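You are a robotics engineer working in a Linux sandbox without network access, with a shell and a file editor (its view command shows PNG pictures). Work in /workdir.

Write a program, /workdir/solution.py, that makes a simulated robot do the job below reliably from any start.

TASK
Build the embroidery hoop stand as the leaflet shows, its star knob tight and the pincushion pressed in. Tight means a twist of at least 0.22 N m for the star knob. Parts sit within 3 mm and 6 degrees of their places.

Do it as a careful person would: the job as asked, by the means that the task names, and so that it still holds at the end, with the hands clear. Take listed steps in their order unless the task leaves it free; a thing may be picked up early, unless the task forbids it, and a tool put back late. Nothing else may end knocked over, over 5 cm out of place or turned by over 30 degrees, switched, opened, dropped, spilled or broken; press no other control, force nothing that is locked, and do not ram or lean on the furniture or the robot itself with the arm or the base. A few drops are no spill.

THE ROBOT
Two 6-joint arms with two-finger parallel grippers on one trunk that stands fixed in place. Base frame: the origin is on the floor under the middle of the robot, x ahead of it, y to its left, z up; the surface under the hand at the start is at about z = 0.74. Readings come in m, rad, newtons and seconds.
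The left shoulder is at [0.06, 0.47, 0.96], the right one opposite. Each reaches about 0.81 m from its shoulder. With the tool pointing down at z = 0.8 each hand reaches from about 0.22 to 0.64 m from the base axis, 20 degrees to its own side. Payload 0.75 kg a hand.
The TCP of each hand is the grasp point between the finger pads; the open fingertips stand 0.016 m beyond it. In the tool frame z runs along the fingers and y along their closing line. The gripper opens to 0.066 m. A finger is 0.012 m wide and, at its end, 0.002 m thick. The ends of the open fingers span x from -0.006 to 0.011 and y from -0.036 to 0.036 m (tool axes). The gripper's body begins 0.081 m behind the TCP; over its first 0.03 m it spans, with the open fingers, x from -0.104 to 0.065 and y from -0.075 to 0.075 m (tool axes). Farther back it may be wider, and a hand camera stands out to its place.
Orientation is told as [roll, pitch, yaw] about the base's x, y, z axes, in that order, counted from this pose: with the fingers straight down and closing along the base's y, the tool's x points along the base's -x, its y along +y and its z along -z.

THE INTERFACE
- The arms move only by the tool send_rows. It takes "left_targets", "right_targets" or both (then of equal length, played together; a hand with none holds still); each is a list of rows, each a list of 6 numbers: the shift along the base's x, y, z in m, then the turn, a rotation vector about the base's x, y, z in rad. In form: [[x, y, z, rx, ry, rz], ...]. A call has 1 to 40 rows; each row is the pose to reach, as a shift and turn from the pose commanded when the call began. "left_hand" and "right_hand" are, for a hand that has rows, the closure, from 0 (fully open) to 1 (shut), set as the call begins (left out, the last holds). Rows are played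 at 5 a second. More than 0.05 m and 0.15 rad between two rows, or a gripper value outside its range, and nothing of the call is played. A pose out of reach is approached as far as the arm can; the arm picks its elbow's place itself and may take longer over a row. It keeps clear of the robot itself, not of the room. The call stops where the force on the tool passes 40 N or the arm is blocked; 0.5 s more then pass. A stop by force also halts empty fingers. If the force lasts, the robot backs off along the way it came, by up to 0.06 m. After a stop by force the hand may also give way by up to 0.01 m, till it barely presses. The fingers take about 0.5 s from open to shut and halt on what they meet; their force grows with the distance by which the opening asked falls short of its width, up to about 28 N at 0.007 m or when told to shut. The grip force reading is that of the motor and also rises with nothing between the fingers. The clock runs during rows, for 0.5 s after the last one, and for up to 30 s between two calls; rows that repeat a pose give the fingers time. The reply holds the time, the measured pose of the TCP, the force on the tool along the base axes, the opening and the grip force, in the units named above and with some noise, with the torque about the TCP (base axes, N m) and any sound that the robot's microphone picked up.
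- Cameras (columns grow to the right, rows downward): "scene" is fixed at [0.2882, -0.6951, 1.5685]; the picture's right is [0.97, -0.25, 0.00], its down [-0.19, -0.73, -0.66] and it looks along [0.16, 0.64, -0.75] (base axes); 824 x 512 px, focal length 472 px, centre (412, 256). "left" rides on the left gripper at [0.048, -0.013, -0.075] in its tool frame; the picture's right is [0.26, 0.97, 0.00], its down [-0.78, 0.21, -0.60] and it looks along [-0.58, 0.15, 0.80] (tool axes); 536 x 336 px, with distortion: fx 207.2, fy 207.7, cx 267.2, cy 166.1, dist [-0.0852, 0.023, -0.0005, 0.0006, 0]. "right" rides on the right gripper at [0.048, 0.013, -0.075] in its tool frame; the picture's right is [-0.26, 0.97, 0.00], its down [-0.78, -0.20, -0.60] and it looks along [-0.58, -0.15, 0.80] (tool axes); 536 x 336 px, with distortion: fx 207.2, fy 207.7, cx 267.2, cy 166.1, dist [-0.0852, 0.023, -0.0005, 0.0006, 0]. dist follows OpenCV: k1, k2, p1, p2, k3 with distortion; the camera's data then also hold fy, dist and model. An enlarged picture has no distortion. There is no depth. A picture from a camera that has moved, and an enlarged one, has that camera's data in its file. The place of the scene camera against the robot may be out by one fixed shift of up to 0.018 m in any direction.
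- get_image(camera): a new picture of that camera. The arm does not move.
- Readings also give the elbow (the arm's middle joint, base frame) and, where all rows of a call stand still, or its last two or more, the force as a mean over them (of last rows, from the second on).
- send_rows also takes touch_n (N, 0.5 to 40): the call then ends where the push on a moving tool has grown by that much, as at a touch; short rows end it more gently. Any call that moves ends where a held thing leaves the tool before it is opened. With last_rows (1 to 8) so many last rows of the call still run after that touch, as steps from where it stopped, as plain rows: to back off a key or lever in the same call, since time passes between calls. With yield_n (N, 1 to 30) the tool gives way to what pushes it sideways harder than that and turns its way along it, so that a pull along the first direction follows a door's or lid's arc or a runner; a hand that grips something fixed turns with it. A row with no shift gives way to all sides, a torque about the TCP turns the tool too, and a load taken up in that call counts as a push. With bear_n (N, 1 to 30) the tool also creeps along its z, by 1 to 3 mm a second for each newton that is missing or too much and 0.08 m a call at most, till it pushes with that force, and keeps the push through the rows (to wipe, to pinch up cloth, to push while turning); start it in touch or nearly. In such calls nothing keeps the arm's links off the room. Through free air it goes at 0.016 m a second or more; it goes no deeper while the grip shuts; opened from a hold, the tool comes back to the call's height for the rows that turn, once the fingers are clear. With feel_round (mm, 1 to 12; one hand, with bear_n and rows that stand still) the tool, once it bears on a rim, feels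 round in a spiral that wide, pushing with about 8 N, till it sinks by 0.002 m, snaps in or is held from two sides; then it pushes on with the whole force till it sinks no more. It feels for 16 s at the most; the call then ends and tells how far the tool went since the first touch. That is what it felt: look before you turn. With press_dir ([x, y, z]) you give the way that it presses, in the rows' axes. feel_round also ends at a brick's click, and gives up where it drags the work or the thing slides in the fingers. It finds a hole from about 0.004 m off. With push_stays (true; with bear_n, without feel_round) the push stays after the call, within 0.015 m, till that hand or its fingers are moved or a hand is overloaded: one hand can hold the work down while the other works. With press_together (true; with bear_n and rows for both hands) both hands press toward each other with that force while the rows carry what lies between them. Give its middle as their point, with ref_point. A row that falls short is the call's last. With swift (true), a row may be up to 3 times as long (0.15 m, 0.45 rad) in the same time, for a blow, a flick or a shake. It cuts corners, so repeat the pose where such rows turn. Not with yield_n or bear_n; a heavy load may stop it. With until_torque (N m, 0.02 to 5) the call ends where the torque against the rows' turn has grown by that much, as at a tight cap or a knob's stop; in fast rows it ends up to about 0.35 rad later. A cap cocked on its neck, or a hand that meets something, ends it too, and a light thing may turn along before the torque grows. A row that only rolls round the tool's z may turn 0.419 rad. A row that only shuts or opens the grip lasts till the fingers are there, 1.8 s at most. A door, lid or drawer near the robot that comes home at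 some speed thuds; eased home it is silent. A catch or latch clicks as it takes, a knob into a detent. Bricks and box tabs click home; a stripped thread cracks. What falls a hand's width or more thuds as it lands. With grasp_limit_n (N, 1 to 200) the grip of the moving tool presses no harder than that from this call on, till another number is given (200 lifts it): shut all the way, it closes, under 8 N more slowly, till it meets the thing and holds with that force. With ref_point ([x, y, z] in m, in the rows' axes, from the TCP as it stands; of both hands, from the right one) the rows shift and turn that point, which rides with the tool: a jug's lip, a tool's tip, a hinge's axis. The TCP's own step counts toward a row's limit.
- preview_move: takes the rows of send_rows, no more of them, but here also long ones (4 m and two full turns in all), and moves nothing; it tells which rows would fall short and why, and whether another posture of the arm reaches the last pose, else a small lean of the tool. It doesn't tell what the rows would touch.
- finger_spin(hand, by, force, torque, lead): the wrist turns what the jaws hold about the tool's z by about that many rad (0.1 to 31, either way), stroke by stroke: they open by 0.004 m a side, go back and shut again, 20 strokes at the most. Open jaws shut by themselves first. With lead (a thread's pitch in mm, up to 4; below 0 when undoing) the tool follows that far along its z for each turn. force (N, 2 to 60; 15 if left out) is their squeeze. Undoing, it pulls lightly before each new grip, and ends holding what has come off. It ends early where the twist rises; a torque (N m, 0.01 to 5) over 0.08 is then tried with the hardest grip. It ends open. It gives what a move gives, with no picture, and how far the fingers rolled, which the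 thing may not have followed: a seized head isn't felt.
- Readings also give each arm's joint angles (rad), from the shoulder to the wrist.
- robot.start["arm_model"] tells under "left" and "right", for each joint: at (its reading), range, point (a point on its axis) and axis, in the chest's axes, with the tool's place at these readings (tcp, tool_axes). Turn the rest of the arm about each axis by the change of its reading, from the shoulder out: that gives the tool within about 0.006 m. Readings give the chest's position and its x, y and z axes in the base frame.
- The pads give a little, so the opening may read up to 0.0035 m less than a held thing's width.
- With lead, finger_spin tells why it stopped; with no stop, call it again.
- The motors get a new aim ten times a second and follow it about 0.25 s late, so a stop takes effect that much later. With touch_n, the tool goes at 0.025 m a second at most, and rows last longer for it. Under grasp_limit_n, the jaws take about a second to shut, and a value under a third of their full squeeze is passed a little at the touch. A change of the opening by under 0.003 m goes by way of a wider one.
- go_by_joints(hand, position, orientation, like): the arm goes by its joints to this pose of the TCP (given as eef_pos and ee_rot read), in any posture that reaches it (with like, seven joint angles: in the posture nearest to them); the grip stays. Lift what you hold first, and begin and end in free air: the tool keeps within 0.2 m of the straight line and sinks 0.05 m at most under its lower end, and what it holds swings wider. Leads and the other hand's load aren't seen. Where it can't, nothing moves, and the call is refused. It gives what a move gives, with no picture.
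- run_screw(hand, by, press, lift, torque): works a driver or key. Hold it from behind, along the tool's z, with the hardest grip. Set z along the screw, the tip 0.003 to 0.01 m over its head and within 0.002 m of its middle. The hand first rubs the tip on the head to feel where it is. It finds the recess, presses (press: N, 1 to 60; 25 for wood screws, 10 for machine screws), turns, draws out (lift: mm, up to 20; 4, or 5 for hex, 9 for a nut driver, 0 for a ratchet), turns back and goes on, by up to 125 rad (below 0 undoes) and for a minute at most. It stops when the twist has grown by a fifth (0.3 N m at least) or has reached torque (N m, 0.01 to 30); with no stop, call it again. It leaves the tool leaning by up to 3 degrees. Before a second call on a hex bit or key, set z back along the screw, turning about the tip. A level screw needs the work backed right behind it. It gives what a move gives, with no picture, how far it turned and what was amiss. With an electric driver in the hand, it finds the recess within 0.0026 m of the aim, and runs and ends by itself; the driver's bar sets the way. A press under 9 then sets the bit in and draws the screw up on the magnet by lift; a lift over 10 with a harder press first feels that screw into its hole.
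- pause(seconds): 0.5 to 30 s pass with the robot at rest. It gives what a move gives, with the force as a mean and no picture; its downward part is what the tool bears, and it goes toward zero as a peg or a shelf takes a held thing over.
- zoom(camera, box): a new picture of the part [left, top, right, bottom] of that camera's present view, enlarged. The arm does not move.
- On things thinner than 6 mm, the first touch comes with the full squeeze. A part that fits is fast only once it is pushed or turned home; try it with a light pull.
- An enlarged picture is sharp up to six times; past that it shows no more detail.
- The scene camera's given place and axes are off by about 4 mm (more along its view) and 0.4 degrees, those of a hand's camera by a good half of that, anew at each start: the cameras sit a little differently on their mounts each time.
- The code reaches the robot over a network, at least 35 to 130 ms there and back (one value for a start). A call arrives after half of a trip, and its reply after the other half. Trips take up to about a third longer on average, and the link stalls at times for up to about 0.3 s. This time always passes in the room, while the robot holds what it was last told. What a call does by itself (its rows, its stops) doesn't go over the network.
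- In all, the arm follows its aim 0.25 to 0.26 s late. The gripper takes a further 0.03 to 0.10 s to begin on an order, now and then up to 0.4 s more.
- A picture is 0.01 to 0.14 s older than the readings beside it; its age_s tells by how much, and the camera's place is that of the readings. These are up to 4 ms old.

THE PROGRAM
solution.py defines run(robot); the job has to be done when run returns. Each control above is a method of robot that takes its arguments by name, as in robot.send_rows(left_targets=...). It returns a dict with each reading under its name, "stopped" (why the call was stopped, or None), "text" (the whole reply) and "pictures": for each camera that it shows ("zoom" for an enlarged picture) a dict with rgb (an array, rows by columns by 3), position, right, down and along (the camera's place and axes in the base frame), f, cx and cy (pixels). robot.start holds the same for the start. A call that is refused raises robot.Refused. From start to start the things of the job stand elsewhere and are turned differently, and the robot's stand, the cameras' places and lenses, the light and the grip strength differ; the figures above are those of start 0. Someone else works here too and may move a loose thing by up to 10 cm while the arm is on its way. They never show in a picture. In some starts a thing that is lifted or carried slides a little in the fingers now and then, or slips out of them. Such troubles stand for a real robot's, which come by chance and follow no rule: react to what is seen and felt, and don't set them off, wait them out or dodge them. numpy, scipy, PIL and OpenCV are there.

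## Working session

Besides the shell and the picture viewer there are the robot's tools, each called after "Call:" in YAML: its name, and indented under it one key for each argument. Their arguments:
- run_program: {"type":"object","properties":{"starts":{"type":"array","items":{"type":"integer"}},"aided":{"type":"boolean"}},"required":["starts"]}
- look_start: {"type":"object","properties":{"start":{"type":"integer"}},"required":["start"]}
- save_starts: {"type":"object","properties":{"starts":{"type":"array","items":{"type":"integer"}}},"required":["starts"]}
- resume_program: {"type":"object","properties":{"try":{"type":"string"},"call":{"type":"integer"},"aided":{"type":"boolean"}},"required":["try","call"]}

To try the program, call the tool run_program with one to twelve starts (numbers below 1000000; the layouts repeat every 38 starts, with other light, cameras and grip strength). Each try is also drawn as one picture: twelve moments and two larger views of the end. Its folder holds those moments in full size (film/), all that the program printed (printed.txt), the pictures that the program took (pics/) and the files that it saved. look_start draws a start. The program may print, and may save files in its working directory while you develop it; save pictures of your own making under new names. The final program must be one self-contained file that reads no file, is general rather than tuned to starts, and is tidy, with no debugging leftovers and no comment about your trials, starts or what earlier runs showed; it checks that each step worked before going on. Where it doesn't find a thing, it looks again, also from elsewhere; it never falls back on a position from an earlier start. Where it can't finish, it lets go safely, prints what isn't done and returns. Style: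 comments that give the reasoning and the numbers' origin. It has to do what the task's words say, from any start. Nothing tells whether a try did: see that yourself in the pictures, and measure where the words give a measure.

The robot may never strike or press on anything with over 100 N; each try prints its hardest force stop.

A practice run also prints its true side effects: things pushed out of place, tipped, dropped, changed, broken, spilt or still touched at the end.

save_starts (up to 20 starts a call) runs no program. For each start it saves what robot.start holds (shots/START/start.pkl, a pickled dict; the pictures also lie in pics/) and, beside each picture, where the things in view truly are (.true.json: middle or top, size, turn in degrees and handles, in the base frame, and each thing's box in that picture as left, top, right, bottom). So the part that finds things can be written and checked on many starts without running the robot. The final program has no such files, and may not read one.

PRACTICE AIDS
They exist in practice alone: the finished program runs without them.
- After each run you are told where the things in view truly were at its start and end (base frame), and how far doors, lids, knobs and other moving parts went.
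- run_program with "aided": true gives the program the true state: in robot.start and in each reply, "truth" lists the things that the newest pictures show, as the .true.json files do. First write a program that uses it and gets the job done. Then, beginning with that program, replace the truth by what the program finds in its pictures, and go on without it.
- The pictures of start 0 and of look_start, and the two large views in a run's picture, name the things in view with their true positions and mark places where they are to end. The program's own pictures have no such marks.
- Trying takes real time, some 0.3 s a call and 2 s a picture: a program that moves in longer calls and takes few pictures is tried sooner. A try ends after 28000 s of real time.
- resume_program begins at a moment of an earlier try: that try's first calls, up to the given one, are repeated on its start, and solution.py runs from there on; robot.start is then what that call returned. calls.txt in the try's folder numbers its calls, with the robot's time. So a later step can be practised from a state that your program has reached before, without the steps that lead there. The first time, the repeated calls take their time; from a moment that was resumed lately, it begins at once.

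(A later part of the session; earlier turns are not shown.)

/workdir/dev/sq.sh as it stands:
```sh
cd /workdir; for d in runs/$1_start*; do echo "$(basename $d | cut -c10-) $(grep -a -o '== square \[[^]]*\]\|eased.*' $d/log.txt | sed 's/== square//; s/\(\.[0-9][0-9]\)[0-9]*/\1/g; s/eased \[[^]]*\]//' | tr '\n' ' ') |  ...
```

Call:
run_program:
  starts: [73,75,37,96,101,76,81,90]
  aided: true

```text
start 73: the program ran to its end; ended at 1231 s after 662 calls; force stops 0; side effects: none; picture: runs/040_start73/film.png
truly, at the start (base frame, m): hoop stand base middle [0.505, -0.07, 0.785], turned -90.0 degrees; round column middle [0.617, -0.176, 0.758], turned 175.0 degrees; dark cross arm middle [0.438, 0.154, 0.763], turned -94.0 degrees; pale cross arm middle [0.384, 0.309, 0.763], turned -93.0 degrees; thick washer middle [0.4, -0.213, 0.751], turned 58.0 degrees; rose cotton spool middle [0.48, -0.508, 0.76], turned -7.0 degrees; lugged inner hoop middle [0.597, 0.267, 0.764], turned -5.0 degrees; dark outer hoop middle [0.554, -0.349, 0.763], turned -140.0 degrees; hoop leg middle [0.435, -0.255, 0.791], turned -90.0 degrees; hoop leg middle [0.435, -0.315, 0.791], turned -90.0 degrees; hoop leg middle [0.435, -0.375, 0.791], turned -90.0 degrees; hoop leg middle [0.435, -0.435, 0.791], turned -90.0 degrees; star knob middle [0.32, -0.178, 0.751], turned -10.0 degrees; pincushion middle [0.382, -0.044, 0.761], turned 59.0 degrees; leg parts board middle [0.495, -0.345, 0.755], turned -90.0 degrees; hoop parts board middle [0.509, 0.223, 0.748], turned -91.0 degrees
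truly, at the end (base frame, m): hoop stand base middle [0.383, -0.067, 0.785], turned -87.0 degrees; round column middle [0.381, -0.033, 0.782], turned -133.0 degrees; dark cross arm middle [0.381, -0.032, 0.807], turned 93.0 degrees; pale cross arm middle [0.381, -0.032, 0.807], turned -178.0 degrees; thick washer middle [0.382, -0.032, 0.817], turned -161.0 degrees; rose cotton spool middle [0.429, -0.147, 0.784], turned -27.0 degrees; lugged inner hoop middle [0.381, -0.032, 0.892], turned 2.0 degrees; dark outer hoop middle [0.375, -0.032, 0.894], turned 92.0 degrees; hoop leg middle [0.384, -0.092, 0.849], turned -129.0 degrees; hoop leg middle [0.322, -0.034, 0.849], turned 167.0 degrees; hoop leg middle [0.441, -0.03, 0.849], turned -101.0 degrees; hoop leg middle [0.378, 0.027, 0.849], turned -87.0 degrees; star knob middle [0.382, -0.032, 0.83], turned 40.0 degrees; pincushion middle [0.35, -0.151, 0.776], turned 3.0 degrees; leg parts board middle [0.495, -0.345, 0.755], turned -90.0 degrees
Trouble at the step 'washer': the jaws shut to 0 mm on the washer.
The knob withstands 0.38 N m.

start 75: the program ran to its end; ended at 1305 s after 679 calls; force stops 0; side effects: none; picture: runs/040_start75/film.png
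truly, at the start (base frame, m): hoop stand base middle [0.614, 0.094, 0.785], turned -109.0 degrees; round column middle [0.42, -0.285, 0.774], turned -146.0 degrees; dark cross arm middle [0.466, 0.37, 0.763], turned -88.0 degrees; pale cross arm middle [0.403, 0.368, 0.763], turned -88.0 degrees; thick washer middle [0.372, -0.123, 0.743], turned 176.0 degrees; rose cotton spool middle [0.378, -0.354, 0.76], turned -29.0 degrees; lugged inner hoop middle [0.631, 0.436, 0.764], turned -101.0 degrees; dark outer hoop middle [0.604, -0.199, 0.763], turned -140.0 degrees; hoop leg middle [0.485, -0.105, 0.791], turned -90.0 degrees; hoop leg middle [0.485, -0.165, 0.791], turned -90.0 degrees; hoop leg middle [0.485, -0.225, 0.791], turned -90.0 degrees; hoop leg middle [0.485, -0.285, 0.791], turned -90.0 degrees; star knob middle [0.476, -0.363, 0.751], turned 171.0 degrees; pincushion middle [0.399, 0.083, 0.761], turned -105.0 degrees; hoop parts board middle [0.531, 0.372, 0.748], turned -88.0 degrees; leg parts board middle [0.545, -0.195, 0.755], turned -90.0 degrees
truly, at the end (base frame, m): hoop stand base middle [0.443, 0.051, 0.785], turned -89.0 degrees; round column middle [0.441, 0.085, 0.782], turned -18.0 degrees; dark cross arm middle [0.442, 0.085, 0.807], turned 90.0 degrees; pale cross arm middle [0.442, 0.086, 0.807], turned -179.0 degrees; rose cotton spool middle [0.486, -0.031, 0.784], turned -86.0 degrees; lugged inner hoop middle [0.441, 0.086, 0.892], turned -90.0 degrees; dark outer hoop middle [0.436, 0.086, 0.894], turned 91.0 degrees; hoop leg middle [0.442, 0.146, 0.849], turned 173.0 degrees; hoop leg middle [0.382, 0.085, 0.849], turned 7.0 degrees; hoop leg middle [0.442, 0.026, 0.849], turned 15.0 degrees; hoop leg middle [0.502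, 0.087, 0.849], turned -135.0 degrees; star knob middle [0.442, 0.086, 0.83], turned 68.0 degrees; pincushion middle [0.407, -0.032, 0.776], turned -122.0 degrees; hoop parts board middle [0.531, 0.372, 0.748], turned -88.0 degrees
The knob withstands 0.40 N m.
Trouble at the step 'inner hoop': the jaws shut to 11 mm on the inner hoop.

start 37: the program ran to its end; ended at 1354 s after 704 calls; force stops 0; side effects: none; picture: runs/040_start37/film.png
truly, at the start (base frame, m): hoop stand base middle [0.614, 0.094, 0.785], turned -109.0 degrees; round column middle [0.42, -0.285, 0.774], turned -146.0 degrees; dark cross arm middle [0.467, 0.37, 0.763], turned -88.0 degrees; pale cross arm middle [0.404, 0.368, 0.763], turned -88.0 degrees; thick washer middle [0.372, -0.123, 0.743], turned 176.0 degrees; rose cotton spool middle [0.378, -0.354, 0.76], turned -29.0 degrees; lugged inner hoop middle [0.631, 0.436, 0.764], turned -101.0 degrees; dark outer hoop middle [0.604, -0.199, 0.763], turned -140.0 degrees; hoop leg middle [0.485, -0.105, 0.791], turned -90.0 degrees; hoop leg middle [0.485, -0.165, 0.791], turned -90.0 degrees; hoop leg middle [0.485, -0.225, 0.791], turned -90.0 degrees; hoop leg middle [0.485, -0.285, 0.791], turned -90.0 degrees; star knob middle [0.476, -0.363, 0.751], turned 171.0 degrees; pincushion middle [0.399, 0.082, 0.761], turned -105.0 degrees; leg parts board middle [0.545, -0.195, 0.755], turned -90.0 degrees; hoop parts board middle [0.532, 0.372, 0.748], turned -88.0 degrees
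truly, at the end (base frame, m): hoop stand base middle [0.43, 0.056, 0.785], turned -93.0 degrees; round column middle [0.43, 0.09, 0.782], turned -24.0 degrees; dark cross arm middle [0.431, 0.091, 0.807], turned -94.0 degrees; pale cross arm middle [0.432, 0.091, 0.807], turned -4.0 degrees; thick washer middle [0.431, 0.091, 0.817], turned 101.0 degrees; rose cotton spool middle [0.467, -0.028, 0.784], turned -82.0 degrees; lugged inner hoop middle [0.43, 0.092, 0.892], turned 176.0 degrees; dark outer hoop middle [0.426, 0.092, 0.894], turned 88.0 degrees; hoop leg middle [0.435, 0.151, 0.849], turned -170.0 degrees; hoop leg middle [0.491, 0.087, 0.849], turned -26.0 degrees; hoop leg middle [0.371, 0.095, 0.849], turned 41.0 degrees; hoop leg middle [0.427, 0.031, 0.849], turned 72.0 degrees; star knob middle [0.432, 0.091, 0.83], turned 58.0 degrees; pincushion middle [0.388, -0.024, 0.776], turned 77.0 degrees; hoop parts board middle [0.532, 0.372, 0.748], turned -88.0 degrees
Trouble at the step 'spool': the pincushion is not where it was.
The knob withstands 0.36 N m.

start 96: the program ran to its end; ended at 1363 s after 699 calls; force stops 0; side effects: none; picture: runs/040_start96/film.png
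truly, at the start (base frame, m): hoop stand base middle [0.467, -0.025, 0.785], turned -97.0 degrees; round column middle [0.358, -0.482, 0.758], turned -173.0 degrees; dark cross arm middle [0.39, 0.265, 0.763], turned -91.0 degrees; pale cross arm middle [0.327, 0.266, 0.763], turned -91.0 degrees; thick washer middle [0.32, 0.062, 0.743], turned -34.0 degrees; rose cotton spool middle [0.571, -0.166, 0.753], turned -179.0 degrees; lugged inner hoop middle [0.517, 0.262, 0.764], turned -91.0 degrees; dark outer hoop middle [0.576, -0.389, 0.762], turned -73.0 degrees; hoop leg middle [0.418, -0.227, 0.791], turned -91.0 degrees; hoop leg middle [0.417, -0.287, 0.791], turned -91.0 degrees; hoop leg middle [0.416, -0.347, 0.791], turned -91.0 degrees; hoop leg middle [0.414, -0.407, 0.791], turned -91.0 degrees; star knob middle [0.327, -0.387, 0.767], turned -65.0 degrees; pincushion middle [0.298, -0.489, 0.761], turned -92.0 degrees; hoop parts board middle [0.455, 0.263, 0.748], turned -91.0 degrees; leg parts board middle [0.476, -0.318, 0.755], turned -91.0 degrees
truly, at the end (base frame, m): hoop stand base middle [0.383, -0.056, 0.785], turned -102.0 degrees; round column middle [0.389, -0.022, 0.782], turned 59.0 degrees; dark cross arm middle [0.39, -0.021, 0.807], turned 78.0 degrees; pale cross arm middle [0.39, -0.022, 0.807], turned 168.0 degrees; thick washer middle [0.39, -0.021, 0.817], turned -114.0 degrees; rose cotton spool middle [0.406, -0.145, 0.784], turned -130.0 degrees; lugged inner hoop middle [0.39, -0.021, 0.892], turned -12.0 degrees; dark outer hoop middle [0.384, -0.02, 0.894], turned 78.0 degrees; hoop leg middle [0.402, 0.037, 0.849], turned 78.0 degrees; hoop leg middle [0.449, -0.034, 0.849], turned 79.0 degrees; hoop leg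 middle [0.331, -0.009, 0.849], turned 178.0 degrees; hoop leg middle [0.378, -0.08, 0.849], turned 94.0 degrees; star knob middle [0.39, -0.022, 0.83], turned 97.0 degrees; pincushion middle [0.328, -0.128, 0.776], turned 179.0 degrees; leg parts board middle [0.476, -0.318, 0.755], turned -91.0 degrees
Trouble at the step 'dark arm': the dark arm has slipped out of the fingers.
The knob withstands 0.37 N m.

start 101: the program ran to its end; ended at 1356 s after 702 calls; force stops 0; side effects: none; picture: runs/040_start101/film.png
truly, at the start (base frame, m): hoop stand base middle [0.498, 0.027, 0.785], turned -91.0 degrees; round column middle [0.371, 0.019, 0.758], turned 31.0 degrees; dark cross arm middle [0.63, 0.062, 0.747], turned 78.0 degrees; pale cross arm middle [0.346, 0.32, 0.763], turned -95.0 degrees; thick washer middle [0.319, -0.121, 0.743], turned 13.0 degrees; rose cotton spool middle [0.43, -0.233, 0.776], turned -144.0 degrees; lugged inner hoop middle [0.486, 0.364, 0.764], turned -26.0 degrees; dark outer hoop middle [0.595, -0.322, 0.763], turned 8.0 degrees; hoop leg middle [0.471, -0.145, 0.791], turned -91.0 degrees; hoop leg middle [0.469, -0.205, 0.791], turned -91.0 degrees; hoop leg middle [0.468, -0.265, 0.791], turned -91.0 degrees; hoop leg middle [0.467, -0.325, 0.791], turned -91.0 degrees; star knob middle [0.419, -0.422, 0.751], turned -60.0 degrees; pincushion middle [0.318, -0.357, 0.761], turned 90.0 degrees; leg parts board middle [0.529, -0.236, 0.755], turned -91.0 degrees; hoop parts board middle [0.474, 0.309, 0.748], turned -95.0 degrees
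truly, at the end (base frame, m): hoop stand base middle [0.386, 0.026, 0.785], turned -83.0 degrees; round column middle [0.381, 0.062, 0.782], turned -82.0 degrees; dark cross arm middle [0.381, 0.061, 0.807], turned 99.0 degrees; pale cross arm middle [0.381, 0.061, 0.807], turned -173.0 degrees; thick washer middle [0.381, 0.061, 0.817], turned -17.0 degrees; rose cotton spool middle [0.437, -0.049, 0.784], turned -161.0 degrees; lugged inner hoop middle [0.381, 0.062, 0.892], turned -82.0 degrees; dark outer hoop middle [0.374, 0.061, 0.894], turned 98.0 degrees; hoop leg middle [0.372, 0.12, 0.849], turned 24.0 degrees; hoop leg middle [0.44, 0.069, 0.849], turned 20.0 degrees; hoop leg middle [0.322, 0.054, 0.849], turned 83.0 degrees; hoop leg middle [0.39, 0.002, 0.849], turned -126.0 degrees; star knob middle [0.381, 0.061, 0.83], turned -151.0 degrees; pincushion middle [0.359, -0.06, 0.776], turned -18.0 degrees
Trouble at the step 'spool': the column is not where it was.
The knob withstands 0.42 N m.

start 76: the program ran to its end; ended at 1216 s after 662 calls; force stops 0; side effects: none; picture: runs/040_start76/film.png
truly, at the start (base frame, m): hoop stand base middle [0.523, 0.029, 0.785], turned -89.0 degrees; round column middle [0.305, -0.334, 0.758], turned 100.0 degrees; dark cross arm middle [0.398, 0.104, 0.747], turned -90.0 degrees; pale cross arm middle [0.367, 0.402, 0.757], turned 95.0 degrees; thick washer middle [0.39, -0.07, 0.743], turned 20.0 degrees; rose cotton spool middle [0.375, -0.274, 0.776], turned -24.0 degrees; lugged inner hoop middle [0.59, 0.378, 0.764], turned 26.0 degrees; dark outer hoop middle [0.571, -0.313, 0.761], turned 117.0 degrees; hoop leg middle [0.419, -0.137, 0.791], turned -90.0 degrees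; hoop leg middle [0.419, -0.197, 0.791], turned -90.0 degrees; hoop leg middle [0.419, -0.257, 0.791], turned -90.0 degrees; hoop leg middle [0.419, -0.317, 0.791], turned -90.0 degrees; star knob middle [0.317, -0.069, 0.751], turned -95.0 degrees; pincushion middle [0.398, -0.449, 0.761], turned -44.0 degrees; leg parts board middle [0.479, -0.227, 0.755], turned -90.0 degrees; hoop parts board middle [0.528, 0.314, 0.748], turned -92.0 degrees
truly, at the end (base frame, m): hoop stand base middle [0.444, 0.046, 0.785], turned -56.0 degrees; round column middle [0.424, 0.074, 0.782], turned 28.0 degrees; dark cross arm middle [0.425, 0.075, 0.807], turned 123.0 degrees; pale cross arm middle [0.424, 0.075, 0.807], turned 34.0 degrees; thick washer middle [0.425, 0.074, 0.817], turned 92.0 degrees; rose cotton spool middle [0.524, 0.001, 0.784], turned 32.0 degrees; lugged inner hoop middle [0.425, 0.075, 0.892], turned 123.0 degrees; dark outer hoop middle [0.42, 0.072, 0.894], turned 123.0 degrees; hoop leg middle [0.474, 0.108, 0.849], turned -26.0 degrees; hoop leg middle [0.374, 0.041, 0.849], turned 19.0 degrees; hoop leg middle [0.458, 0.025, 0.849], turned -99.0 degrees; hoop leg middle [0.392, 0.125, 0.849], turned -86.0 degrees; star knob middle [0.425, 0.075, 0.83], turned 159.0 degrees; pincushion middle [0.458, -0.044, 0.776], turned -100.0 degrees; hoop parts board middle [0.528, 0.314, 0.748], turned -92.0 degrees
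The knob withstands 0.42 N m.

start 81: the program ran to its end; ended at 1359 s after 711 calls; force stops 0; side effects: none; picture: runs/040_start81/film.png
truly, at the start (base frame, m): hoop stand base middle [0.514, -0.017, 0.785], turned -97.0 degrees; round column middle [0.376, -0.349, 0.774], turned 35.0 degrees; dark cross arm middle [0.599, 0.194, 0.763], turned 179.0 degrees; pale cross arm middle [0.333, 0.274, 0.756], turned -88.0 degrees; thick washer middle [0.383, -0.471, 0.743], turned -151.0 degrees; rose cotton spool middle [0.37, -0.147, 0.76], turned -7.0 degrees; lugged inner hoop middle [0.612, 0.331, 0.762], turned 81.0 degrees; dark outer hoop middle [0.554, -0.299, 0.763], turned -140.0 degrees; hoop leg middle [0.435, -0.205, 0.791], turned -90.0 degrees; hoop leg middle [0.435, -0.265, 0.791], turned -90.0 degrees; hoop leg middle [0.435, -0.325, 0.791], turned -90.0 degrees; hoop leg middle [0.435, -0.385, 0.791], turned -90.0 degrees; star knob middle [0.318, -0.423, 0.751], turned 77.0 degrees; pincushion middle [0.55, -0.295, 0.768], turned -90.0 degrees; hoop parts board middle [0.494, 0.253, 0.748], turned -88.0 degrees; leg parts board middle [0.495, -0.295, 0.755], turned -90.0 degrees
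truly, at the end (base frame, m): hoop stand base middle [0.389, -0.01, 0.785], turned -90.0 degrees; round column middle [0.39, 0.025, 0.782], turned -101.0 degrees; dark cross arm middle [0.389, 0.024, 0.807], turned 90.0 degrees; pale cross arm middle [0.389, 0.025, 0.807], turned 180.0 degrees; thick washer middle [0.389, 0.024, 0.817], turned -163.0 degrees; rose cotton spool middle [0.431, -0.092, 0.784], turned 21.0 degrees; lugged inner hoop middle [0.389, 0.025, 0.892], turned 0.0 degrees; dark outer hoop middle [0.384, 0.025, 0.894], turned 90.0 degrees; hoop leg middle [0.449, 0.025, 0.849], turned 89.0 degrees; hoop leg middle [0.329, 0.025, 0.849], turned 71.0 degrees; hoop leg middle [0.389, -0.036, 0.849], turned 59.0 degrees; hoop leg middle [0.389, 0.084, 0.849], turned -104.0 degrees; star knob middle [0.389, 0.025, 0.83], turned -165.0 degrees; pincushion middle [0.352, -0.092, 0.776], turned -108.0 degrees; hoop parts board middle [0.494, 0.253, 0.748], turned -88.0 degrees
The knob withstands 0.38 N m.
Trouble at the step 'inner hoop': the inner hoop has slipped out of the fingers.

start 90: the program ran to its end; ended at 2112 s after 959 calls; force stops 0; side effects: none; picture: runs/040_start90/film.png
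truly, at the start (base frame, m): hoop stand base middle [0.546, 0.006, 0.785], turned -171.0 degrees; round column middle [0.354, 0.073, 0.758], turned -174.0 degrees; dark cross arm middle [0.412, 0.161, 0.756], turned 10.0 degrees; pale cross arm middle [0.61, 0.168, 0.756], turned 10.0 degrees; thick washer middle [0.359, -0.011, 0.743], turned -47.0 degrees; rose cotton spool middle [0.367, -0.293, 0.776], turned -4.0 degrees; lugged inner hoop middle [0.614, 0.381, 0.764], turned -59.0 degrees; dark outer hoop middle [0.573, -0.235, 0.763], turned -12.0 degrees; hoop leg middle [0.435, -0.155, 0.791], turned -90.0 degrees; hoop leg middle [0.435, -0.215, 0.791], turned -90.0 degrees; hoop leg middle [0.435, -0.275, 0.791], turned -90.0 degrees; hoop leg middle [0.435, -0.335, 0.791], turned -90.0 degrees; star knob middle [0.375, -0.078, 0.751], turned 80.0 degrees; pincushion middle [0.309, -0.199, 0.761], turned -118.0 degrees; hoop parts board middle [0.495, 0.305, 0.748], turned -90.0 degrees; leg parts board middle [0.495, -0.245, 0.755], turned -90.0 degrees
truly, at the end (base frame, m): hoop stand base middle [0.437, 0.079, 0.785], turned -170.0 degrees; round column middle [0.472, 0.085, 0.782], turned -42.0 degrees; dark cross arm middle [0.444, 0.275, 0.763], turned 5.0 degrees; pale cross arm middle [0.474, 0.31, 0.763], turned -175.0 degrees; thick washer middle [0.321, -0.058, 0.743], turned -132.0 degrees; rose cotton spool middle [0.363, 0.023, 0.784], turned 59.0 degrees; lugged inner hoop middle [0.614, 0.381, 0.764], turned -59.0 degrees; dark outer hoop middle [0.573, -0.235, 0.763], turned -12.0 degrees; hoop leg middle [0.435, -0.155, 0.791], turned -90.0 degrees; hoop leg middle [0.435, -0.215, 0.791], turned -90.0 degrees; hoop leg middle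 [0.435, -0.275, 0.791], turned -90.0 degrees; hoop leg middle [0.435, -0.335, 0.791], turned -90.0 degrees; star knob middle [0.375, -0.078, 0.751], turned 80.0 degrees; pincushion middle [0.349, 0.102, 0.776], turned -17.0 degrees; hoop parts board middle [0.495, 0.305, 0.748], turned -90.0 degrees; leg parts board middle [0.495, -0.245, 0.755], turned -90.0 degrees
Trouble at the step 'dark arm': the dark arm is not where it was.
Trouble at the step 'dark arm': the dark arm is not where it was.
Trouble at the step 'dark arm': the dark arm is not where it was.
Trouble at the step 'dark arm': the dark arm is not where it was.
```

```bash
cd /workdir; cp dev/solution_037.py solution.py; sh dev/sq.sh 040 | cut -c1-250; sort runs/040_start90/printed.txt | uniq -c | cut -c1-250; grep -a -v "guess\|orient\|approach lean\|TOLD\|calibrated" runs/040_start90/log.txt | grep -a -n "==\|TROUBLE\|STOCK\|slide\|look_for\|LOOK\|glance\|gripped" | cut -c1-230 | head -90
```

```text
101  [-1.64 -3.36]  -0.26  [-0.68 -1.63]  -0.20  [ 0.21 -0.28]  | dark  0.8 yaw 2  2.4 1.6 0.6 1.3  == clamp 0.2 
37  [-0.25 -1.95]  -0.21  [1.44 0.41]  0.22  [ 0.43 -1.09]  |  0.1 1.1 1.3 1.7  == clamp 1.3 
73  [-1.74 -2.68]  -0.12  [-0.56 -1.13]  |  0.3 1.4 1.1 0.9  == clamp -0.6 
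75  [-1.96 -3.69]  -0.14  [-0.61 -1.56]  -0.15  [ 0.14 -0.2 ]  |  0.7 0.4 1.4 0.4  == clamp -0.4 
76  [-2.   -3.69]  -0.22  [-1.06 -2.03]  -0.25  [-0.06 -0.67]  |  0.6 0.8 0.3 1.1  == clamp -0.7 
81  [-1.86 -3.51]  -0.18  [-0.52 -1.3 ]  -0.18  [ 0.35 -0.34]  |  0.0 0.0 1.0 1.0  == clamp -0.3 
90  |   
96  [-1.77 -3.62]  -0.22  [-0.43 -2.01]  -0.00  [ 0.58 -0.58]  |  0.8 0.2 0.7 0.5  == clamp -0.2 
      4 Trouble at the step 'dark arm': the dark arm is not where it was.
6:STOCK 
7:  LOOK 1 truth [([0.412, 0.161, 0.756], 18)] base diff [array([ 10.11, -14.91,   1.9 ])]
8:  look_for dark arm [0.42 0.15 0.76] 0.10788470824094919 5 (array([422.08, 146.96, 755.92]), np.float64(0.7897624625062618), np.float64(17.968239801933365))
9:  LOOK 2 truth [([0.61, 0.168, 0.756], 41)] base diff [array([ 10.11, -14.91,   1.9 ])]
10:  look_for pale arm [0.62 0.15 0.76] 0.10788470824094919 5 (array([620.65, 154.03, 755.5 ]), np.float64(0.8301608541687212), np.float64(41.925198903976))
12:slide [-0.11  0.07  0.    0.    0.    0.  ] cost 22.8 reach [0.56 0.69] ['column', 'washer', 'dark arm', 'pale arm']
13:== carry column cost 0.7 left tilt 0 from [0.36 0.06 0.74] to [0.38 0.21 0.76]  call 79 t 159.7
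14:v3   glance column [ 76.66 127.93  76.66 127.93] drift [ 0.14  0.03  0.09 -0.35  0.18  0.  ] moved [-0.35 -0.08 -0.    0.11 -0.06 -0.03]
16:   gripped 41.0 of 41.6 [-0.05 -0.48  0.38 -0.24  0.02  0.15] t 176.3
18:slide [-0.11  0.07  0.    0.    0.    0.  ] cost 18.8 reach [0.56 0.69] ['washer', 'dark arm', 'pale arm']
19:== carry washer cost 1.7 right tilt 0 from [ 0.37 -0.03  0.74] to [ 0.33 -0.07  0.74]  call 90 t 189.0
20:v4   glance washer [76.41 91.78 76.41 91.78] drift [ 0.05  0.09 -0.32  0.06  0.01 -0.  ] moved [-0.09 -0.15  0.01 -0.02 -0.    1.45]
24:   gripped 26.8 of 27.2 [ 1.38 -0.32  0.07  0.02 -0.67 -0.01] t 211.4
26:slide [-0.11  0.07  0.    0.    0.    0.  ] cost 14.8 reach [0.56 0.69] ['dark arm', 'pale arm']
27:== carry dark arm cost 2.2 left tilt 0 from [0.42 0.15 0.75] to [0.49 0.21 0.76]  call 104 t 229.6
28:v5   glance dark arm [ 78.86 153.3   78.86 153.3 ] drift [-0.   -0.2   0.17 -0.05 -0.01  0.  ] moved [ 0.    0.47 -0.41  0.29  0.13  0.07]
30:   gripped 30.9 of 32.0 [ 1.04 -1.13  1.92  0.32 -0.12  0.09] t 247.1
32:slide [-0.11  0.07  0.    0.    0.    0.  ] cost 10.8 reach [0.56 0.69] ['pale arm']
33:== shove pale arm left [-55.   -35.    -8.11] tilt 30 call 115 t 258.1
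34:v6   glance pale arm [ 80.71 151.29  80.71 151.29] drift [ 0.28 -0.13  0.02  0.14  0.02 -0.01] moved [-0.69  0.29 -0.04 -1.28 -0.38  0.08]
37:  LOOK 3 truth [([0.559, 0.14, 0.747], 0)] base diff [array([ 10.11, -14.91,   1.9 ])]
38:  look_for pale arm [0.56 0.12 0.76] 0.10788470824094919 5 (array([569.28, 125.43, 747.03]), np.float64(0.8778546689644274), np.float64(0.4223331960524454))
39:v7slide [-0.11  0.07  0.    0.    0.    0.  ] cost 10.8 reach [0.56 0.69] ['pale arm']
40:== carry pale arm cost 2.0 left tilt 10 from [0.57 0.13 0.74] to [0.49 0.27 0.76]  call 139 t 321.7
41:v8   glance pale arm [ 82.81 134.77  82.81 134.77] drift [ 0.16 -0.11  0.41 -0.06 -0.1  -0.01] moved [-0.39  0.26 -0.02  0.02  0.02  0.1 ]
44:   gripped 30.8 of 32.0 [ 0.09 -0.62 -0.33 -0.51 -0.03  0.02] t 349.8
46:slide [-0.11  0.07  0.    0.    0.    0.  ] cost 6.8 reach [0.56 0.69] []
47:== drag 4.215788594885102 left tilt 50 call 153 t 365.6
48:v9   glance base [ 80.5  172.93  80.5  172.93] drift [ 0.18 -0.3   0.05  0.17  0.17  0.01] moved [-0.43  0.67 -0.   -0.06 -0.06  0.09]
50:   gripped 17.9 of 18.0 [-0.67  1.13 -2.47  0.36  0.14 -0.09] t 380.4
54:v10   glance base [ 79.5  158.35  79.5  158.35] drift [ 0.28 -0.3   0.89  0.18  0.11  0.02] moved [-0.21  0.01 -0.03 -0.01  0.02 -0.04]
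55:== carry spool cost 0.2 right tilt 10 from [ 0.38 -0.31  0.76] to [0.38 0.01 0.76] gates call 165 t 393.8
56:v11   glance spool [ 72.24 129.72  72.24 129.72] drift [-0.37  0.58 -0.49 -1.24 -0.91  0.  ] moved [ 0.43 -0.82  0.01  0.3   0.19  0.24]
58:   gripped 25.4 of 25.5 [ 0.2  -0.48 -0.36 -0.49  0.37  0.21] t 406.7
70:== carry pincushion cost 1.1 right tilt 20 from [ 0.32 -0.21  0.74] to [0.36 0.09 0.75] gates call 191 t 439.6
71:v16   glance pincushion [84.95 63.34 84.95 63.34] drift [ 0.15  0.31 -0.43  0.03 -0.    0.  ] moved [-0.26 -0.37  0.01  0.   -0.   -0.42]
73:   gripped 38.8 of 39.5 [ 0.62  1.26  0.53 -0.01 -0.08  0.02] t 452.3
84:== press 20 0.11633334958809931 left tilt 0 call 217 t 487.7
85:v21   glance pincushion [ 72.47 256.72  80.05  47.05] drift [-0.32 -0.22  0.29  0.07 -0.02  0.  ] moved [ 0.8   0.55 -0.02 -0.03  0.01 -0.42]
87:   gripped 38.3 of 39.5 [ 0.5  -1.08  1.94 -0.54 -0.31 -0.03] t 506.8
93:== carry column cost 0.2 left tilt 10 from [0.38 0.21 0.76] to [0.48 0.07 0.76] gates call 233 t 522.9
94:v23   glance column [ 75.16 123.7   75.16 123.7 ] drift [-0.12  0.03 -0.26  0.07  0.24  0.  ] moved [ 0.28 -0.07  0.01 -0.02 -0.07 -0.46]
96:   gripped 40.9 of 41.6 [ 1.84 -1.38  0.87 -0.42 -0.54  0.37] t 533.4
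113:== carry dark arm cost 0.4 left tilt 0 from [0.49 0.21 0.76] to [0.48 0.07 0.8 ] gates call 266 t 574.6
114:v29   glance dark arm [ 17.75 154.21  17.75 154.21] drift [-0.07  4.76 -0.66  0.46 -0.03 -0.22] moved [  0.17 -12.21   0.04  -0.02   0.     0.59]
115:TROUBLE the dark arm is not where it was t 582.1
116:  LOOK 4 truth [([0.444, 0.275, 0.763], 0)] base diff [array([ 10.32, -14.2 ,   1.9 ])]
117:  look_for dark arm [0.49 0.21 0.76] 0.10788470824094919 5 None
118:  LOOK 5 truth [([0.444, 0.275, 0.763], 0)] base diff [array([ 10.32, -14.2 ,   1.9 ])]
119:  look_for dark arm [0.49 0.21 0.76] 0.2278847082409492 5 (array([435.16, 259.68, 762.45]), np.float64(0.5376111870088245), np.float64(179.63722985285125))
120:  LOOK 6 truth [([0.444, 0.275, 0.763], 0)] base diff [array([ 10.32, -14.2 ,   1.9 ])]
121:  look_for dark arm [0.44 0.26 0.76] 0.10788470824094919 5 None
122:  LOOK 7 truth [([0.444, 0.275, 0.763], 0)] base diff [array([ 10.32, -14.2 ,   1.9 ])]
123:  look_for dark arm [0.6  0.15 0.76] 0.2 5 (array([454.53, 261.6 , 762.53]), np.float64(0.8273403783020792), np.float64(0.8376781917975125))
124:  LOOK 8 truth [([0.444, 0.275, 0.763], 0)] base diff [array([ 10.32, -14.2 ,   1.9 ])]
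125:  look_for dark arm [0.45 0.26 0.76] 0.10788470824094919 5 (array([426.45, 258.72, 762.76]), np.float64(0.43080118499057923), np.float64(0.2713480729198929))
126:  LOOK 9 truth [([0.444, 0.275, 0.763], 0)] base diff [array([ 10.32, -14.2 ,   1.9 ])]
127:  look_for dark arm [0.36 0.15 0.76] 0.2 5 None
128:  LOOK 10 truth [([0.444, 0.275, 0.763], 0)] base diff [array([ 10.32, -14.2 ,   1.9 ])]
129:  look_for dark arm [0.6  0.42 0.76] 0.2 5 (array([425.21, 258.46, 762.86]), np.float64(0.4337639752676412), np.float64(0.9629356670313469))
130:  LOOK 11 truth [([0.444, 0.275, 0.763], 0)] base diff [array([ 10.32, -14.2 ,   1.9 ])]
131:  look_for dark arm [0.43 0.26 0.76] 0.10788470824094919 5 None
132:  LOOK 12 truth [([0.444, 0.275, 0.763], 0)] base diff [array([ 10.32, -14.2 ,   1.9 ])]
133:  look_for dark arm [0.36 0.42 0.76] 0.2 5 (array([454.21, 261.35, 762.71]), np.float64(0.8170784162736487), np.float64(0.3125719165265047))
134:  LOOK 13 truth [([0.444, 0.275, 0.763], 0)] base diff [array([ 10.32, -14.2 ,   1.9 ])]
135:  look_for dark arm [0.45 0.26 0.76] 0.10788470824094919 5 None
136:  LOOK 14 truth [([0.444, 0.275, 0.763], 0)] base diff [array([ 10.32, -14.2 ,   1.9 ])]
137:  look_for dark arm [ 0.6  -0.13  0.76] 0.2 5 None
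138:  LOOK 15 truth [([0.444, 0.275, 0.763], 0)] base diff [array([ 10.32, -14.2 ,   1.9 ])]
139:  look_for dark arm [ 0.36 -0.13  0.76] 0.2 5 (array([ 214.46, -284.43,  767.74]), np.float64(0.4387906628186292), np.float64(115.65449084814908))
140:  LOOK 16 truth [([0.444, 0.275, 0.763], 0)] base diff [array([ 10.32, -14.2 ,   1.9 ])]
141:  look_for dark arm [ 0.21 -0.28  0.76] 0.10788470824094919 4 None
142:  LOOK 17 truth [([0.444, 0.275, 0.763], 0)] base diff [array([ 10.32, -14.2 ,   1.9 ])]
143:  look_for dark arm [ 0.6  -0.42  0.76] 0.2 5 None
144:  LOOK 18 truth [([0.444, 0.275, 0.763], 0)] base diff [array([ 10.32, -14.2 ,   1.9 ])]
145:  look_for dark arm [ 0.36 -0.42  0.76] 0.2 5 (array([ 199.22, -592.21,  757.8 ]), np.float64(0.4462985684787821), np.float64(81.44570054881981))
146:  LOOK 19 truth [([0.444, 0.275, 0.763], 0)] base diff [array([ 10.32, -14.2 ,   1.9 ])]
147:  look_for dark arm [ 0.2  -0.59  0.76] 0.10788470824094919 3 (array([ 230.61, -721.28,  785.65]), np.float64(0.49522103588131594), np.float64(42.491182333011615))
148:v45== carry dark arm cost inf left tilt 80 from [ 0.23 -0.72  0.78] to [0.48 0.07 0.8 ] gates call 525 t 1150.8
149:== shove dark arm right [ 65.   100.   -12.51] tilt 10 call 525 t 1150.8
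150:v46   glance dark arm [ 26.97 164.16  26.97 164.16] drift [ 1.28  0.6  -1.67  0.05 -0.13  0.29] moved [-2.82 -1.2   3.28 -0.13  0.16 -2.94]
151:TROUBLE the dark arm is not where it was t 1159.9
152:  LOOK 20 truth [([0.444, 0.275, 0.763], 0)] base diff [array([ 10.32, -14.2 ,   1.9 ])]
153:  look_for dark arm [ 0.23 -0.72  0.76] 0.10788470824094919 2 (array([  89.26, -764.62,  791.07]), np.float64(0.6208533283052592), np.float64(139.33809462173497))
154:  LOOK 21 truth [([0.444, 0.275, 0.763], 0)] base diff [array([ 10.32, -14.2 ,   1.9 ])]
155:  look_for dark arm [ 0.09 -0.76  0.76] 0.10788470824094919 2 (array([ 195.29, -925.13,  771.42]), np.float64(0.548279929580724), np.float64(44.55114520689101))
156:v48== carry dark arm cost inf left tilt 80 from [ 0.19 -0.93  0.77] to [0.48 0.07 0.8 ] gates call 562 t 1241.0
157:== rescue dark arm inf None
158:== rescue dark arm 9.293091284139525 40.90378530465972
159:== carry dark arm cost 9.3 right tilt 0 from [ 0.19 -0.93  0.77] to [ 0.52 -0.09  0.74]  call 562 t 1241.0
```

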